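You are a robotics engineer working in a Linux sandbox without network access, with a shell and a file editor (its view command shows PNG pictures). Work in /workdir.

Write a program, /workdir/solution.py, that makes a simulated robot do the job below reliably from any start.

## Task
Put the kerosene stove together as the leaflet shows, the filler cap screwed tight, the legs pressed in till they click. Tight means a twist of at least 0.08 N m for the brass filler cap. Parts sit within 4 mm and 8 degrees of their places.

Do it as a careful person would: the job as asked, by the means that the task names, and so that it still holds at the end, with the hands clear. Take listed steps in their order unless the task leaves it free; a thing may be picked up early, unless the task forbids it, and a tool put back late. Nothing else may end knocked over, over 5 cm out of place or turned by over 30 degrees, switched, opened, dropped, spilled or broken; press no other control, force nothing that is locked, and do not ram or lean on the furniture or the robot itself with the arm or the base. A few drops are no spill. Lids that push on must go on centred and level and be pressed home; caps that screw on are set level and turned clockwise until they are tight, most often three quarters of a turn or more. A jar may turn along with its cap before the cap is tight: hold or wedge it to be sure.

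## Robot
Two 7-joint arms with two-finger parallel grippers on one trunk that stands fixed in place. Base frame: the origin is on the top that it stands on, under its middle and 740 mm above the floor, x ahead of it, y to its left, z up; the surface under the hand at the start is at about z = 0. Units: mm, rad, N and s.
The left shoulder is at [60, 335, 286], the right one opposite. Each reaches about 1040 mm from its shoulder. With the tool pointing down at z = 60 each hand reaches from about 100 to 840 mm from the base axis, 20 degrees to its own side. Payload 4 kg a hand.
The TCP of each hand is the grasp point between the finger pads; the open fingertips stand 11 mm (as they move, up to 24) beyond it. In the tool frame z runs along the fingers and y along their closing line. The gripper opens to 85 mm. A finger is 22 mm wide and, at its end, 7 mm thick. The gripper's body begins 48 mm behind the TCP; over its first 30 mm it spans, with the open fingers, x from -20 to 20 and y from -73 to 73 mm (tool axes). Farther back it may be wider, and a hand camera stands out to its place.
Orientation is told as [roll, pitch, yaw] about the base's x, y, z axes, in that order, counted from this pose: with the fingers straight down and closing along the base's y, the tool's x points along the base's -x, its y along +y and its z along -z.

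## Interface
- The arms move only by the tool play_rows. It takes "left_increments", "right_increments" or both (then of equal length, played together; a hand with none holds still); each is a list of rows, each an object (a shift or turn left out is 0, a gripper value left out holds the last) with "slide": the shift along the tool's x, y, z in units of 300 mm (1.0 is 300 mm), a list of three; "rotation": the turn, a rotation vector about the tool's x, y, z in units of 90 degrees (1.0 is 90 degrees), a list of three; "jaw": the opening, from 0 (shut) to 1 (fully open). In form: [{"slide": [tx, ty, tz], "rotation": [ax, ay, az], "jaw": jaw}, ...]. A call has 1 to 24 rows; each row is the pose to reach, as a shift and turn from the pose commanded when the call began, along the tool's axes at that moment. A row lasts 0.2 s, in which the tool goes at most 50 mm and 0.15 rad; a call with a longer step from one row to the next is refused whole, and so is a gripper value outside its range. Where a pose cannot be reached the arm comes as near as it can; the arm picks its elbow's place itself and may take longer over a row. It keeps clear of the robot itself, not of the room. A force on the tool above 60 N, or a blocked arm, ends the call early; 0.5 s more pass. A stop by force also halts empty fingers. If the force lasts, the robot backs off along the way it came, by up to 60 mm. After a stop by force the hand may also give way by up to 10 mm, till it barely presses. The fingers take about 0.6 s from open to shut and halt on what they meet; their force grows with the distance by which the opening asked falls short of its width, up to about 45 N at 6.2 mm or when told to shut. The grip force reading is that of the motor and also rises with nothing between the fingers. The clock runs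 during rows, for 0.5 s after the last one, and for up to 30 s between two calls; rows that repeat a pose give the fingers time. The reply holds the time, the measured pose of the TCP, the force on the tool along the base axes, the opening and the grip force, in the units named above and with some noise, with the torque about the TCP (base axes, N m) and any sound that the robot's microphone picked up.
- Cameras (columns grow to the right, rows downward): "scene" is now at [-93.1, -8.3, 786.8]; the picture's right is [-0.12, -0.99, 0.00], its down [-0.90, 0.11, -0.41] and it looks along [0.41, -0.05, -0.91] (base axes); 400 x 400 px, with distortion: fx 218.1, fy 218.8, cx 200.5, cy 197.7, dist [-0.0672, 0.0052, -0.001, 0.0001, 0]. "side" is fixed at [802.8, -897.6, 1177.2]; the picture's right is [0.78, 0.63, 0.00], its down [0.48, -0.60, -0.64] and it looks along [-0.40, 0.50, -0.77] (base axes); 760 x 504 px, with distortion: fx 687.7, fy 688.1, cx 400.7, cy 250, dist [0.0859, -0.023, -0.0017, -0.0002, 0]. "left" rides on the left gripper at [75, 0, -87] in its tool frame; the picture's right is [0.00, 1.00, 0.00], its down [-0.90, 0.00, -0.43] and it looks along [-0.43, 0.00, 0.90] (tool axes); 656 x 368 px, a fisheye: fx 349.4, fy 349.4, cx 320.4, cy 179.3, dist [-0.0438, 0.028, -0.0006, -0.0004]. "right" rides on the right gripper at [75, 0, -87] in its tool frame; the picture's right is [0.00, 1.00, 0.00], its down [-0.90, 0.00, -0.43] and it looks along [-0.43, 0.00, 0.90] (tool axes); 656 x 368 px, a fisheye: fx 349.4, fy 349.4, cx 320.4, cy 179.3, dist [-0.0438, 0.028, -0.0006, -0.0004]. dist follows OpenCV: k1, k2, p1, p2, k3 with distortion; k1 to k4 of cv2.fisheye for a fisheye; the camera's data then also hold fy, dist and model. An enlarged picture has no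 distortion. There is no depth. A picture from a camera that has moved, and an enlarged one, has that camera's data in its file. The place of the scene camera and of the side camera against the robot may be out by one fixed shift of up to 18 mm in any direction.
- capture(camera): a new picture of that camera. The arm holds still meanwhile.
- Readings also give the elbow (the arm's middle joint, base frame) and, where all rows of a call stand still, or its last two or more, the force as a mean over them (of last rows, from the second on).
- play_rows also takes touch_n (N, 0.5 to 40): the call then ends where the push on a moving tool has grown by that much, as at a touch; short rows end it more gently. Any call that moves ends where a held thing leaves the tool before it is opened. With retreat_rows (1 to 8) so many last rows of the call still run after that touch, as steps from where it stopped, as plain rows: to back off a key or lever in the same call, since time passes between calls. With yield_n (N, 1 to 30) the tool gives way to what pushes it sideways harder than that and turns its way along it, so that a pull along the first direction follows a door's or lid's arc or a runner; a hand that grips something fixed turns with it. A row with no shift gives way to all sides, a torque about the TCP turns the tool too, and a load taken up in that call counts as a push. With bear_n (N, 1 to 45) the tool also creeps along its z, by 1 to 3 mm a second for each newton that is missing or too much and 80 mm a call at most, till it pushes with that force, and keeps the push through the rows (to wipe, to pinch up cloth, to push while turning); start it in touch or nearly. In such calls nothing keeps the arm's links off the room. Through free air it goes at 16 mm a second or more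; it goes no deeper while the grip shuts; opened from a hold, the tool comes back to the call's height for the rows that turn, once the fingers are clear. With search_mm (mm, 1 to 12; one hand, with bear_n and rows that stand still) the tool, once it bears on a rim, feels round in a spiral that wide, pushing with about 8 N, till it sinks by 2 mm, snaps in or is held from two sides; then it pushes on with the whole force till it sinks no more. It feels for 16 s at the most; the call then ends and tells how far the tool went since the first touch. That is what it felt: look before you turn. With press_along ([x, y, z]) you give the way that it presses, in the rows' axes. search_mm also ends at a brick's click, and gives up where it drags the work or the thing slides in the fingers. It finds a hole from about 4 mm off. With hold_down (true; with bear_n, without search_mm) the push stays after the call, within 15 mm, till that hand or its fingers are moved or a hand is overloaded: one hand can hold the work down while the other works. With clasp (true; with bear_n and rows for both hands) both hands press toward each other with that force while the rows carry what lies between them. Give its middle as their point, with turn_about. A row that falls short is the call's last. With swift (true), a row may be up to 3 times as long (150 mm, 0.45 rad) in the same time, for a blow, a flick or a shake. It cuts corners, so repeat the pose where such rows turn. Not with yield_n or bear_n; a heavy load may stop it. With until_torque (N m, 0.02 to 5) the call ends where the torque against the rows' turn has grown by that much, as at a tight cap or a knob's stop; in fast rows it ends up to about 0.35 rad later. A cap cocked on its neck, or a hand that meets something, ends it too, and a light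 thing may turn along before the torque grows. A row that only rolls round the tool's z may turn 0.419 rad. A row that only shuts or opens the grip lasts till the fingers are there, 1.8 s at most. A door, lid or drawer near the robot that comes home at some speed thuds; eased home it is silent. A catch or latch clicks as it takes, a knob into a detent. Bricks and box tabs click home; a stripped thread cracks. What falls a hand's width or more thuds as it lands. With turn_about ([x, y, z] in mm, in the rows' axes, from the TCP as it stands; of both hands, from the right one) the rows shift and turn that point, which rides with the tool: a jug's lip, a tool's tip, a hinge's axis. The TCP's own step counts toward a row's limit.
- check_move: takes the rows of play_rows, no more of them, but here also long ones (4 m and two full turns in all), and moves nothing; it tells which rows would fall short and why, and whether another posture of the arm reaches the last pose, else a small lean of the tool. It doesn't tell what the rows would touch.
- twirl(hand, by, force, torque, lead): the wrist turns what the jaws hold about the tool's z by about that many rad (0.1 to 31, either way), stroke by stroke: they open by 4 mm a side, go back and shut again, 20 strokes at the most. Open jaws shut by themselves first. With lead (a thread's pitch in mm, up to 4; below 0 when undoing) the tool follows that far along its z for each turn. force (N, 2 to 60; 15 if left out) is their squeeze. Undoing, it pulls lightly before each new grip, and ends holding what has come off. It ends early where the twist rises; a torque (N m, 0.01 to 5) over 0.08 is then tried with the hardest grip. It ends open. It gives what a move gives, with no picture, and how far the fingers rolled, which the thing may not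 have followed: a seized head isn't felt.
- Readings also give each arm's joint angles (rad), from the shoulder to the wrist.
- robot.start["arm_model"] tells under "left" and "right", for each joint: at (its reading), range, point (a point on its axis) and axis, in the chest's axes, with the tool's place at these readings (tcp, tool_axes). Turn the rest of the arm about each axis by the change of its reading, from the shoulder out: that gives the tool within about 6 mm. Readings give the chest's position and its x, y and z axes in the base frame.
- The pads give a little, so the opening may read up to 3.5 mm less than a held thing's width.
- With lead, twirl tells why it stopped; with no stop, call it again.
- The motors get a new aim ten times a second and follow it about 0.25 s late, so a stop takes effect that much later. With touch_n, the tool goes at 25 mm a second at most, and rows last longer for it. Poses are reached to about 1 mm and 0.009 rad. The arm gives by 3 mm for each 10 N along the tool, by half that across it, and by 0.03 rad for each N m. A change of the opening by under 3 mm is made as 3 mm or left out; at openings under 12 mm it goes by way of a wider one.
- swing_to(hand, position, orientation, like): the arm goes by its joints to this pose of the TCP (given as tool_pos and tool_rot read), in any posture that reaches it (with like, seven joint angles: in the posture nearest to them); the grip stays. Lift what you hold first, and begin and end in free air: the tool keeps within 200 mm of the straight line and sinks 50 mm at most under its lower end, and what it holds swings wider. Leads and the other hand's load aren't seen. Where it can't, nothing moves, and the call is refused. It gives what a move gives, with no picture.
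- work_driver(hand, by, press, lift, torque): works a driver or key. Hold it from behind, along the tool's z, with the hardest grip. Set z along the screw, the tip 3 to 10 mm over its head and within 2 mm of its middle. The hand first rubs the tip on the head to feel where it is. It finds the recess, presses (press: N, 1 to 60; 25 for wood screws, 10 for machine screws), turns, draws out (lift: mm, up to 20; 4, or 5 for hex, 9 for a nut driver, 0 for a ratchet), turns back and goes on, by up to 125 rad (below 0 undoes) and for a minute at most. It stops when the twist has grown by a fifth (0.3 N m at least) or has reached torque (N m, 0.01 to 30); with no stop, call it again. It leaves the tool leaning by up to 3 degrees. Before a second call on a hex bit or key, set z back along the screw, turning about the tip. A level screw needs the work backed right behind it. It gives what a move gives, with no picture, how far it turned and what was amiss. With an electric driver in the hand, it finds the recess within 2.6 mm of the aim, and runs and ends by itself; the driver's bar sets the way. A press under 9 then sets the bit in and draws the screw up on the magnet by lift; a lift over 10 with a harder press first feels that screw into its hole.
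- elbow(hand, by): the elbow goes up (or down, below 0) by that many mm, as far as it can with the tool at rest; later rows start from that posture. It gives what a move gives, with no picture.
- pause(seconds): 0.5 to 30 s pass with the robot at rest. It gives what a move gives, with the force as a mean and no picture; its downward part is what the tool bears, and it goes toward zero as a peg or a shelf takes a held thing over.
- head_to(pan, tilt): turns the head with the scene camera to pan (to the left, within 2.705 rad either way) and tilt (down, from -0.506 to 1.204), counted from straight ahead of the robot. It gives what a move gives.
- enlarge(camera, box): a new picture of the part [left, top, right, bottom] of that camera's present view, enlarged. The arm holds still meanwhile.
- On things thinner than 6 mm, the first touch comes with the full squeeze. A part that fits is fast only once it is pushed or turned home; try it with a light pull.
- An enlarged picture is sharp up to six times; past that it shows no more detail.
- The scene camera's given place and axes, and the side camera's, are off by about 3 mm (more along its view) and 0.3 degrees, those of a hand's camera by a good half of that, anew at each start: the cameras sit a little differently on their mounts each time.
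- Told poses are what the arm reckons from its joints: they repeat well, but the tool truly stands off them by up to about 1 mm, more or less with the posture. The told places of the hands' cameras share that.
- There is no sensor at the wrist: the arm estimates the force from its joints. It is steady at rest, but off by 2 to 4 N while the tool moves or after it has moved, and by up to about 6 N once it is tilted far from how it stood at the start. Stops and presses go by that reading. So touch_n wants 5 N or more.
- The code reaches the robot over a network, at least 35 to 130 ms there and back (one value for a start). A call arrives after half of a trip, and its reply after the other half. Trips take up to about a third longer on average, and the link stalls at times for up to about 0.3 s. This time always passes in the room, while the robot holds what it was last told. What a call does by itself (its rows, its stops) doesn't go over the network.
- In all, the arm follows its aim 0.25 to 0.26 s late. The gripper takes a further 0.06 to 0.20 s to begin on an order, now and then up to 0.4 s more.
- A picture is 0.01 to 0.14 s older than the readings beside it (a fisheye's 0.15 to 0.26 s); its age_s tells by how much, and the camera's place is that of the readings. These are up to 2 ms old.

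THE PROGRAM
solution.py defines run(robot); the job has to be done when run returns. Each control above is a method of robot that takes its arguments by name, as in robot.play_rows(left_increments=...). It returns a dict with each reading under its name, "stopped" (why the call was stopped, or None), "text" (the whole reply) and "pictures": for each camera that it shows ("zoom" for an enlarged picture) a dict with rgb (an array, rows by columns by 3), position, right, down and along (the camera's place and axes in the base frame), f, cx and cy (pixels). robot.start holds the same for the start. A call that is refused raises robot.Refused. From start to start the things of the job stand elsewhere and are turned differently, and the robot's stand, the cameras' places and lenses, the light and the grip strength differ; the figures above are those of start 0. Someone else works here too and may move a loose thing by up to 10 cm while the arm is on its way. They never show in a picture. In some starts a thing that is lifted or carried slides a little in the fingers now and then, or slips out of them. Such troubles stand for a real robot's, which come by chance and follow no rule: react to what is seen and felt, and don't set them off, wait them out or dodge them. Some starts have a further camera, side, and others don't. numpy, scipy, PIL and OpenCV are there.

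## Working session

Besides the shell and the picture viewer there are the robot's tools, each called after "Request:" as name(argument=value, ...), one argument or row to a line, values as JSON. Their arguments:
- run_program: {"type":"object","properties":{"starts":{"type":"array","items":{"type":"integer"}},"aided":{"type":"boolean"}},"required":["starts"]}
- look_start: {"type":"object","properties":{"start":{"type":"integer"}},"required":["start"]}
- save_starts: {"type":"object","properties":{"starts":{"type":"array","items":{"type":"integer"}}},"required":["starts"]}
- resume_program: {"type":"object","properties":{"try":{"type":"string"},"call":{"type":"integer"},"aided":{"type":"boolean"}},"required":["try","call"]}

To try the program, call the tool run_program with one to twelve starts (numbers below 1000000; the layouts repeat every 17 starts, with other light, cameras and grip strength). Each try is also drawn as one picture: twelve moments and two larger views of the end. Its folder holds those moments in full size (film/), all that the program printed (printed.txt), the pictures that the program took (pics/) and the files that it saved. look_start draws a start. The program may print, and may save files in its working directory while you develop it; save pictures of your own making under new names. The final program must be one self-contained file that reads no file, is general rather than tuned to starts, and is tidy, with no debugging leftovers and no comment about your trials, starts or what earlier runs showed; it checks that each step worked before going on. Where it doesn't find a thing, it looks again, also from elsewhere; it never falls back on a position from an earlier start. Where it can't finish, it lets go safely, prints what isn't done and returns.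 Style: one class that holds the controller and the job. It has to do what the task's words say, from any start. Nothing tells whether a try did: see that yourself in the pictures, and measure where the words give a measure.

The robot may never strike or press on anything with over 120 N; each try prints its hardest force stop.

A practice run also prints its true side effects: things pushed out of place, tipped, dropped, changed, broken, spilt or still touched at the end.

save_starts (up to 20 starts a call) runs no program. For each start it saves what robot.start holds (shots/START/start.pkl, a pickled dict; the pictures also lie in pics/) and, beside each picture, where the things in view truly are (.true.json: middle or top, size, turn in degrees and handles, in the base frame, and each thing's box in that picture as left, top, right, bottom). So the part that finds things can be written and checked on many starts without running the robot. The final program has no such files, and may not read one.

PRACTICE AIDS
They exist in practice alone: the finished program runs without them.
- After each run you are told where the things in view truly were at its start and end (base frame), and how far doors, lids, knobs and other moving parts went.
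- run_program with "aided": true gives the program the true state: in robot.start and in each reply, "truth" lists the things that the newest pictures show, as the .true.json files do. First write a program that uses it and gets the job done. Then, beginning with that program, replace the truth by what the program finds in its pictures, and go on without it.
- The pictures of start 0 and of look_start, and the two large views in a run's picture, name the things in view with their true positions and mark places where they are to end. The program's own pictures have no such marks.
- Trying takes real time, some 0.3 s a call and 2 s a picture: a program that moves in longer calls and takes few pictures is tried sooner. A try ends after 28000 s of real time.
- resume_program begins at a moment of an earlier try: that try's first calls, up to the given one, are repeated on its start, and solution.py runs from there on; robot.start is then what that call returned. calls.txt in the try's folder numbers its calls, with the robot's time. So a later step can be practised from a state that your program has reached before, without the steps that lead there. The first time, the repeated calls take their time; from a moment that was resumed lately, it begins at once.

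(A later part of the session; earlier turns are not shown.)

```bash
cd /workdir/dev; sed -n 271,520p src/f_parts.py
```

```text
            entry = self.tank.pose @ place
            self.travel(hand, self.outlook(hand, entry) @ inverse(part.in_hand))
            expected = part.pose
            entry = shifted(self.aim(hand, bases, entry) @ entry, farther * self.ahead(hand, self.tool(hand)))
            if not is_at(part, expected, 4.0):
                place = inverse(self.tank.pose) @ shifted(self.seat_as_held(hand, shifted(entry, -depth * Z)), depth * Z)
                continue
            self.hover(hand, shifted(entry, Z * max(8, part.pose[2, 3] - entry[2, 3])))
            self.hover(hand, shifted(entry, 3 * Z), 0.5)
            self.push(hand, -Z * (3 + first + (2 if first == depth else 0)), 1.0, 7)
            if entry[2, 3] - part.pose[2, 3] < first / 2:
                self.feel(hand)
            if entry[2, 3] - part.pose[2, 3] > first / 2:
                for touch in (7, 10):
                    left = part.pose[2, 3] - entry[2, 3] + depth
                    if left > 2:
                        self.push(hand, -Z * (left + 1), 2.5, touch)
                return
            self.line(hand, shifted(self.tool(hand), 16 * Z))
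        raise RuntimeError(f"the {part.kind} does not go in")

    def bear(self, hand, force, **options):
        """Press straight down with a force."""
        down = (-Z @ self.tool(hand)[:3, :3]).tolist()
        self.act("play_rows", **{hand + "_increments": [{}] * 10}, bear_n=force, press_along=down, **options)

    def feel(self, hand):
        """Search for the seat with the held part, which bears on its rim."""
        self.bear(hand, 9, search_mm=3.5)
        self.bear(hand, 2)

    def release(self, hand):
        part, self.held[hand] = self.held[hand], None
        self.set_jaw(hand, part.grip.width + part.grip.spare)
        tips = carried(self.tool(hand), (0, 0, finger_reach(part.grip.width)))
        self.line(hand, shifted(self.tool(hand), Z * (crown(part)[2] + 15 - tips[2])), 10.0)

    def set_down(self, hand, pose):
        """Put the held part down at a pose."""
        part = self.held[hand]
        if np.linalg.norm((part.pose - pose)[:2, 3]) > 5:
            self.travel(hand, shifted(pose, 50 * Z) @ inverse(part.in_hand))
            self.hover(hand, shifted(pose, 50 * Z), 0.7)
        if self.push(hand, -Z * (part.pose[2, 3] - pose[2, 3] + 1.5), 3.0, 7) > 6:
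            self.feel(hand)
            if self.push(hand, -Z * (part.pose[2, 3] - pose[2, 3] + 1.5), 3.0, 7) > 6:
                raise RuntimeError(f"the {part.kind} does not go down where it should")
        self.release(hand)
        part.pose = pose

    def let_go(self, hand):
        """Lower the held part till something bears it, and leave it there."""
        part = self.held[hand]
        for _ in range(6):
            if self.push(hand, -72 * Z, 3.0, 7) > 3:
                break
        self.release(hand)
        self.lose(part)

    def recover(self):
        """Put back what the hands hold, and take them clear of what they were at."""
        for hand in HANDS:
            if self.held[hand]:
                self.attempt(self.set_down, hand, self.held[hand].origin)
            if self.held[hand]:
                self.attempt(self.let_go, hand)
            if self.tool(hand)[2, 3] < 300:
                self.attempt(self.set_jaw, hand, self.opening(hand) + 5)
                self.attempt(self.push, hand, 60 * self.way_out[hand], 10.0, 15)
            self.way_out[hand] = Z

    # ------------------------------------------------------------ the steps

    def bases(self, step):
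        return [thing for thing in self.of_kind(step.base) if thing.fitted]

    def seat(self, step):
        bases = self.bases(step)
        return (bases[0] if len(bases) == 1 else self.tank).pose @ step.place

    def sits(self, view, part, seat):
        """Whether a view shows a part on a seat.  If so, its place is noted."""
        stove = self.stove(part)
        register(view, stove, [*self.standing(part, *stove), Record(model=part.model, pose=seat)])
        seen = Record(model=part.model, pose=seat)
        support = fit([view], seen, self.standing(part), freedom_of([2 * X, 2 * Y, 2 * Z], [0.03 * X, 0.03 * Y]))
        if support < 0.4 or not is_at(seen, seat):
            return False
        part.pose = shifted(seat, (middle(seen) - carried(seat, part.model.centre)) * (1, 1, 0))
        return True

    def confirm(self, hand, part, seat):
        """See that a part sits on a seat: with the hand that put it there, or else from another side."""
        part.pose = seat
        points, outward = self.around(part, 30), np.arctan2(*(middle(part) - middle(self.tank))[1::-1])
        sides = [polar(0.6, outward + angle, 1) for angle in (-1, 1)]
        if not (self.sits(self.view(hand, points), part, seat)
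                or self.sits(self.look_from(sides, crown(part), 130, points), part, seat)):
            self.lose(part)
            raise RuntimeError(f"the {part.kind} does not sit in its place")

    def install(self, step):
        """Put a part on the seat of a step.  Gives the part, or None if it was only laid down handier."""
        seat = self.seat(step)
        for part in self.of_kind(step.kind):
            if part.strayed and is_at(part, seat, 3.5):
                part.pose = seat
                return part
        part, plan, aside = self.choose(step, seat)
        self.take_turn(plan.hand, plan.take.tool, plan.put.tool)
        self.pick(plan.hand, part, plan.grip, plan.take)
        if aside:
            self.set_down(plan.hand, plan.put.pose)
            part.strayed, part.block, part.relaid = False, None, part.relaid + 1
            return None
        self.insert(plan.hand, self.bases(step), plan.put.pose, step.depth - (plan.put.pose - seat)[2, 3])
        self.release(plan.hand)
        self.confirm(plan.hand, part, self.seat(step))
        return part

    def take_hold(self, part, grip, hand, pose):
        """Shut the fingers of a hand on a part that is on the stove."""
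        part.pose = pose
        self.take_turn(hand, pose @ grip.tool)
        self.straddle(hand, part, grip)
        self.grasp(hand, part, grip)

    def press(self, leg):
        """Press a leg home, with the fingertips bearing on the shoulder under its pin."""
        holds = [(self.hold(hand, leg, [leg.pose], PRESSING_GRIP, self.joints(hand)), hand) for hand in HANDS]
        holds = [(hold.cost, hand, hold.pose) for hold, hand in holds if hold]
        if not holds:
            raise RuntimeError("the leg cannot be reached")
        _, hand, pose = min(holds)
        self.take_hold(leg, PRESSING_GRIP, hand, pose)
        for force in (20, 32, 45):
            if not self.snapped:
                self.bear(hand, force)
        if not self.snapped:
            self.line(hand, shifted(self.tool(hand), -10 * Z), 0.5)
        self.bear(hand, 2)
        self.set_jaw(hand, PRESSING_GRIP.width + PRESSING_GRIP.spare)
        self.line(hand, shifted(self.tool(hand), 30 * Z), 10.0)
        if not self.snapped:
            raise RuntimeError("the leg has not clicked")

    def wrench(self, cap):
        """The hand and the pose of the cap from which half a turn can be made, starting clear of the tray."""
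        choices = []
        for hand, arm in self.arms.items():
            for yaw in np.array([0, 180, -30, 150, 30, 210]) * DEG:
                pose = frame(cap.pose[:3, 3], self.tank.pose[:3, :3] @ turn(Z, yaw))
                joints, cost = self.posture(hand, pose @ TURNING_GRIP.tool, self.joints(hand))
                if joints is not None and joints[6] * (arm.axes[6] @ arm.tool[:, 2]) < -0.75:
                    choices.append((cost + 3 * abs(np.sin(yaw)), hand, yaw, pose))
        if not choices:
            raise RuntimeError("the cap cannot be reached")
        return min(choices)[1::2]

    def tighten(self, cap, seat):
        """Screw the cap down by half turns, till the wrist feels it tight."""
        grip = TURNING_GRIP
        hand, pose = self.wrench(cap)
        self.take_hold(cap, grip, hand, pose)
        start = self.tool(hand)
        for stroke in range(8):
            if stroke >= 4:
                self.act("twirl", hand=hand, by=0.5, force=40, torque=0.1, lead=3.0)
                if "torque" in (self.now["stopped"] or ""):
                    break
                self.grasp(hand, cap, grip)
            self.roll(hand, np.pi + 0.08, 0.3, 3.0)
            self.set_jaw(hand, grip.width + grip.spare)
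            height = self.tool(hand)[2, 3]
            self.line(hand, shifted(self.tool(hand), 32 * Z))
            self.roll(hand, -np.pi, 0.4)
            self.reach(hand, shifted(start, Z * (height + 32 - start[2, 3])), 0.7)
            self.push(hand, Z * (max(height, start[2, 3] - 6) - self.tool(hand)[2, 3]), 4.0, 9)
            self.grasp(hand, cap, grip)
        else:
            raise RuntimeError("the cap does not get tight")
        self.line(hand, shifted(self.tool(hand), 70 * Z), 15.0)
        cap.pose = shifted(seat, -6 * Z)
        self.shift_stove(self.view(hand, self.around(self.tank, 0)), [self.tank], 6)
        self.confirm(hand, cap, self.tank.pose @ frame(NECK - 12 * Z))

    def work(self, step):
        """Do what is left of a step."""
        for sought in list(self.lost):
            if {step.kind, step.base, "tank"} & {member.kind for member in sought.members}:
                self.retrieve(sought)
        for hand in sorted(set(HANDS) - self.calibrated):
            self.calibrate(hand)
        if not step.part:
            step.part = self.install(step)
            if not step.part:
                return
            step.part.fitted, step.part.strayed, step.part.doubts, step.part.block = True, False, 0, None
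        if step.kind == "cap":
            self.tighten(step.part, self.seat(step))
        if step.kind == "leg" and not self.snapped:
            self.press(step.part)
        step.done, self.snapped = True, False

    def inspect(self):
        """Look at the finished stove from two sides for parts that have been pushed off their seats."""
        open_to_view = [step for step in self.steps if step.kind in ("spreader", "wide tube", "ring", "rest")]
        points = np.vstack([self.around(step.part, 10) for step in open_to_view])
        target = np.append(middle(self.tank)[:2], points[:, 2].max())
        for angle in (0.5, 0.5 + np.pi, 2.0):
            view = self.look_from([polar(0.5, angle, 1)], target, 170, points)
            open_to_view = [step for step in open_to_view if not self.sits(view, step.part, step.part.pose)]
            if not open_to_view:
                return
        for step in open_to_view:
            self.lose(step.part)

    def assemble(self):
        """Do the steps in their order, each again where it went wrong."""
        while left := [step for step in self.steps if not step.done]:
            step = left[0]
            step.tries += 1
            if step.tries > 12:
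                raise RuntimeError(f"giving up on the {step.kind}")
            if not self.attempt(self.work, step):
                self.recover()
            elif all(step.done for step in self.steps):
                self.attempt(self.inspect)

    def run(self):
        self.attempt(self.survey) and self.attempt(self.assemble)
        self.recover()
        for hand in HANDS:
            self.attempt(self.take_turn, hand)
        left = [step.kind for step in self.steps if not step.done]
        print("Not done: " + ", ".join(left) if left else "The stove is together.")


def run(robot):
    StoveBuilder(robot).run()
```

```bash
cd /workdir/dev; cat x2.py; echo ------; cat bench.py; echo ------; cat t_dbg.py; echo -----; cat t_a.py; echo ----; cat ed.py; echo ----; cat off.py; cat build.sh
```

```text
from bench import *
import stove,collections,sys
_outline=stove.outline
def outline(model,eye,spacing):
    cross=getattr(model,'crosswise',None)
    if cross is None: return _outline(model,eye,spacing)
    p,d=_outline(model,eye,spacing*0.7)
    keep=(np.abs(d@cross)>0.5)|(np.arange(len(p))%4==0)
    return p[keep],d[keep]
stove.outline=outline
def colour(v,seen,others):
    pts=carried(seen.pose,seen.model.core); px=project(v,pts); ok=within(v,px)
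    ok[ok]=~hidden(pts[ok],v.pose[:3,3],[*v.robot,*others])
    cols=('steel',) if seen.model.size==58 else seen.model.colours
    return (lookup(colour_share(v,cols),px[ok]).sum()+1)/(ok.sum()+1)
def hyps(b,hand,view,part):
    tool=b.tool(hand); x,y,z=tool[:3,:3].T
    tips,across=carried(tool,(0,0,finger_reach(part.grip.width)-7)),np.cross(y,Z)
    model=Record(**vars(part.model),crosswise=y@part.pose[:3,:3])
    above=surface(part)[:,2].max()-tips[2]+7
    out=[]
    for slid,swung in [(0,0.0)]+[(s,w) for w in (0.0,-0.25,0.25,-0.5,0.5) for s in range(3,int(min(above,45))+4,8)]:
        seen=Record(model=model,pose=twisted(shifted(part.pose,-slid*Z),np.append(0*y,swung*y),tips))
        slide,swing,rock=(4.5,0.14,0.03+slid/400) if slid else (1.2,0.015,0.012)
        turns=[np.append(np.cross(a,middle(seen)-tips),a) for a in (swing*y,rock*across)]
        s=fit([view],seen,b.standing(),np.vstack([freedom_of([1.2*x,1.8*y,1.2*z,slide*Z]),*turns]))
        out.append((s,colour(view,seen,b.standing()),slid,swung,seen.pose,gap(surface(seen),b.standing())))
    return out,tips,y
if __name__=='__main__':
    part_no=int(sys.argv[1]); rng=np.random.default_rng(part_no); res=[]; count=collections.Counter()
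    for i,r in enumerate(ROWS):
        if not r['first'] or i%2!=part_no: continue
        count[r['kind']]+=1
        special=(r['run'],r['n']) in [('022_start3',87),('022_start6',115),('023_start4',77),('025_start4',100),('025_start14',52),('022_start8',114)]
        if not special and (count[r['kind']]-1)%{'wick':4,'rest':1,'leg':3}.get(r['kind'],3): continue
        b,v,part=setup(r); t=time.time()
        real,tips,y=hyps(b,r['hand'],v,part); prior=part.pose
        base=real[0][4]; slid=rng.uniform(3,min(30,max(4,tips[2]-surface(part)[:,2].min()))); sw=rng.uniform(-25,25)*DEG*(rng.random()<0.5)
        part.pose=shifted(twisted(prior,np.append(0*y,-sw*y),tips),slid*Z)
        syn,_,_=hyps(b,r['hand'],v,part)
        res.append(dict(r=r,real=real,syn=syn,prior=prior,synprior=part.pose,slid=slid,sw=sw,tips=tips,y=y))
        print(r['run'],r['n'],r['kind'],len(real),'%.1f'%(time.time()-t),flush=True)
    pickle.dump(res,open('/tmp/syn%d.pkl'%part_no,'wb'))
------
from off import *
ROWS=pickle.load(open('bench.pkl','rb'))
_b={}
def setup(r):
    if r['run'] not in _b:
        _b.clear(); _b[r['run']]=load('025_start8',587)
    b=_b[r['run']]; b.dir='/workdir/runs/'+r['run']
    v=view(b,r['n']); b.now=v.now
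    b.things=[new_thing(k,p) for k,p in v.things]; part=b.things[r['k']]
    b.tank=b.of_kind('tank')[0]
    b.held=dict.fromkeys(HANDS); b.held[r['hand']]=part
    part.grip=Record(width=r['width'],spare=10); part.in_hand=inverse(b.tool(r['hand']))@part.pose
    return b,v,part
------


import pickle, time, traceback, base64, zlib
np.set_printoptions(precision=2,suppress=True,linewidth=200)
LOG=open('log.txt','w')
def log(*a): print(*a,file=LOG,flush=True)
_print=print
def print(*a,**k):
    _print(*a,**k)
    if not k: log('SAY',*a)
def P(T): return '%s %s'%(T[:3,3].round(2),(Rotation.from_matrix(T[:3,:3]).as_rotvec()/DEG).round(2))
KIND={id(m):k for k,m in MODELS.items()}
_search=search; QUIET=[0]
def search(sought,*a,**k):
    QUIET[0]+=1; r=_search(sought,*a,**k); QUIET[0]-=1
    if r and r[0].merit>0.05: log('search',sought.kind,'ZOOM' if a[0][0].fisheye is None else '',[(round(float(t.merit),2),round(float(t.support),2),round(float(t.shown),2),carried(t.pose,t.model.centre).round().tolist()) for t in r[:3]])
    return r
def draw(views,thing,others):
    for v in views:
        if not hasattr(v,'shown'): v.shown=v.rgb.copy()
        pts,_=visible_outline(v,thing,others,7)
        for u in project(v,carried(thing.pose,pts)): cv2.circle(v.shown,(int(round(u[0])),int(round(u[1]))),1,(255,0,0) if 'green' in thing.model.colours else (0,255,255),-1)
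        cv2.imwrite('o%03d.jpg'%v.n,v.shown[...,::-1])
_anywhere=search_anywhere
def search_anywhere(model,views,known,*a,**k):
    t=time.process_time(); QUIET[0]+=1; r=_anywhere(model,views,known,*a,**k); QUIET[0]-=1
    log('ANYWHERE',KIND.get(id(model)),[v.n for v in views],'merit %.2f'%r.merit,middle(r),'axis',r.pose[:3,2],'%.1fs'%(time.process_time()-t)); draw(views,r,known)
    return r
_fit=fit
def fit(views,thing,others,freedom):
    a=thing.pose; s=_fit(views,thing,others,freedom)
    if not QUIET[0]:
        c=thing.model.centre*(1,1,0) if id(thing.model) in KIND else thing.model.centre
        log('  fit',KIND.get(id(thing.model)),[v.n for v in views],'s=%.2f'%s,'at',carried(thing.pose,c),'moved',carried(thing.pose,c)-carried(a,c),(Rotation.from_matrix(thing.pose[:3,:3]@a[:3,:3].T).as_rotvec()/DEG).round(2))
        draw(views,thing,others)
    return s
class Dbg(StoveBuilder):
    n=0; calls=0
    def act(self,control,**a):
        before=self.now
        try: return super().act(control,**a)
        finally:
            r=self.now; self.calls+=r is not before
            if r is before: log('REFUSED',control,a if control=='swing_to' else '')
            h=a.get('hand') or next((h for h in HANDS if h+'_increments' in a),None) or (control=='pause' and next((h for h in HANDS if self.held[h]),None))
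            if h:
                extra=[l for l in r['text'].split('\n') if not l.startswith(('clock','left_','right_','chest','head','left joints','right joints','truth'))]
                log('  #%d %.1f %s %s'%(self.calls,r['clock'],control[:5],h[0]),r[h+'_tool_pos'],r[h+'_tool_rot'],'F',r[h+'_ft_force'],'w',r[h+'_gripper_width'],{k:v for k,v in a.items() if k not in('hand','position','orientation','like','seconds',h+'_increments')} or '',r[h+'_joint angles'] if control=='swing_to' else '',' | '.join(extra))
    def view(self,hand,points=None):
        v=super().view(hand,points); self.n+=1; self.calls+=1; v.n=self.n
        slim=lambda ts:[(t.kind,t.pose) for t in ts]
        d={k:x for k,x in vars(v).items() if k not in('cache','robot','rgb')}
        d.update(hand=hand,now={k:x for k,x in self.now.items() if k not in('pictures','text')},things=slim(self.things),png=cv2.imencode('.png',v.rgb)[1],table=self.table)
        pickle.dump(d,open('v%03d.pkl'%self.n,'wb')); log('  view',self.n,hand,'zoom %.1f'%(v.f/349.4))
        return v
    def truth(self,hand,part):
        if 'truth' not in self.robot.start: return
        r=self.robot.capture(camera=hand); self.calls+=1
        ts=sorted(r.get('truth',[]),key=lambda t:np.linalg.norm(np.array(t['centre'])-middle(part)))
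        log('TRUTH',[(t['name'],t['centre'],t['yaw'],t['tilt']) for t in ts[:1]],'mine',middle(part))
    def confirm(self,hand,part,seat):
        log('RELEASED',part.kind,P(part.pose))
        try: super().confirm(hand,part,seat)
        finally: self.truth(hand,part)
    def work(self,step):
        self.checkpoint('step %d %s try %d'%([s is step for s in self.steps].index(True),step.kind,step.tries))
        super().work(step)
    def survey(self):
        if not self.things: super().survey()
        log('FOUND',[(t.kind,t.pose[:3,3].round().tolist()) for t in self.things],'LOST',[s.kind for s in self.lost])
    def plan(self,part,*a):
        t=time.process_time(); p=super().plan(part,*a)
        log('PLAN',part.kind,middle(part),len(a[0]),p and (p.hand,round(p.cost,1),[g is p.grip for g in GRIPS[part.kind]].index(True),'tilts',round(angle_between(p.take.tool[:3,2],-Z)/DEG),round(angle_between(p.put.tool[:3,2],-Z)/DEG)),'%.1fs'%(time.process_time()-t)); return p
    def checkpoint(self,name):
        class Pk(pickle.Pickler):
            def persistent_id(s,o): return KIND.get(id(o))
        d={k:x for k,x in vars(self).items() if k not in('robot','now')}; d['now']={k:x for k,x in self.now.items() if k not in('pictures','text')}
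        d['lenses']={h:{**l,'rgb':np.zeros((368,656,0),np.uint8)} for h,l in self.lenses.items()}
        with open('ck%04d.pkl'%self.calls,'wb') as f: Pk(f).dump(d)
        log('CHECKPOINT',self.calls,name,'clock',self.now['clock'])
def builder(robot,cls=Dbg):
    if 'STATE' not in globals(): return cls(robot)
    import io
    class Un(pickle.Unpickler):
        def persistent_load(s,k): return MODELS[k]
    b=cls.__new__(cls); vars(b).update(Un(io.BytesIO(zlib.decompress(base64.b64decode(STATE)))).load()); b.robot=robot; b.now=robot.start
    return b
-----
def run(robot):
    b=builder(robot)
    try: b.run()
    except Exception: log(traceback.format_exc())
    log('END cpu',time.process_time(),'clock',b.now['clock'])
----
class Ed:
    def __init__(s,p): s.p='/workdir/dev/src/'+p; s.s=open(s.p).read()
    def rep(s,a,b):
        assert s.s.count(a)==1,(a,s.s.count(a)); s.s=s.s.replace(a,b); return s
    def span(s,a,b,new):
        assert s.s.count(a)==1,(a,s.s.count(a)); i=s.s.index(a); j=s.s.index(b,i+1); s.s=s.s[:i]+new+s.s[j:]; return s
    def save(s): open(s.p,'w').write(s.s)
----
"""offline: load a checkpoint with the readings of the last view"""
import sys,pickle,glob,time,re
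sys.path.insert(0,'/workdir/dev')
from stove import *
import stove
np.set_printoptions(precision=2,suppress=True,linewidth=200)
class Un(pickle.Unpickler):
    def persistent_load(s,k): return MODELS[k]
def load(run,call):
    d=sorted(glob.glob('/workdir/runs/%s*'%run))[0]
    b=StoveBuilder.__new__(StoveBuilder); vars(b).update(Un(open(d+'/ck%04d.pkl'%call,'rb')).load())
    b.dir=d; b.pillars={h:arm_things(a,np.zeros(7))[:2] for h,a in b.arms.items()}; b.bounds=elbow_room(b.table)
    vars(b).pop("floor",0)
    for t in b.things+[m for s in b.lost for m in s.members]: t.relaid=getattr(t,"relaid",0); t.doubts=getattr(t,"doubts",0); t.origin=getattr(t,"origin",t.pose)
    if not hasattr(b,'now'): b.now=pickle.load(open(d+'/v%03d.pkl'%b.n,'rb'))['now']
    return b
def view(b,n):
    v=Record(**pickle.load(open(b.dir+'/v%03d.pkl'%n,'rb'))); v.rgb=cv2.imdecode(v.png,1); v.cache={}
    old=b.now; b.now=v.now; v.robot=[MAST,*b.body(HANDS[v.hand=='left']),*[b.body(v.hand)[k] for k in (0,1,4)]]; b.now=old
    return v
def overlay(v,thing,others=(),scale=2,col=(255,255,0),img=None):
    if img is None: img=cv2.resize(np.clip((v.rgb/255.)**0.6*255,0,255).astype(np.uint8)[...,::-1],None,fx=scale,fy=scale,interpolation=cv2.INTER_CUBIC)
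    pts,_=visible_outline(v,thing,list(others),4)
    for u in project(v,carried(thing.pose,pts)): cv2.circle(img,(int(round((u[0]+.5)*scale-.5)),int(round((u[1]+.5)*scale-.5))),1,col,-1)
    return img
def truth(v,name,near):
    return min((t for t in v.now['truth'] if name in t['name']),key=lambda t:np.linalg.norm(np.array(t['centre'])-near))
#!/bin/bash
cd /workdir/dev; cat src/*.py > stove.py; cat stove.py "$@" > ../solution.py; python3 -m py_compile ../solution.py
```

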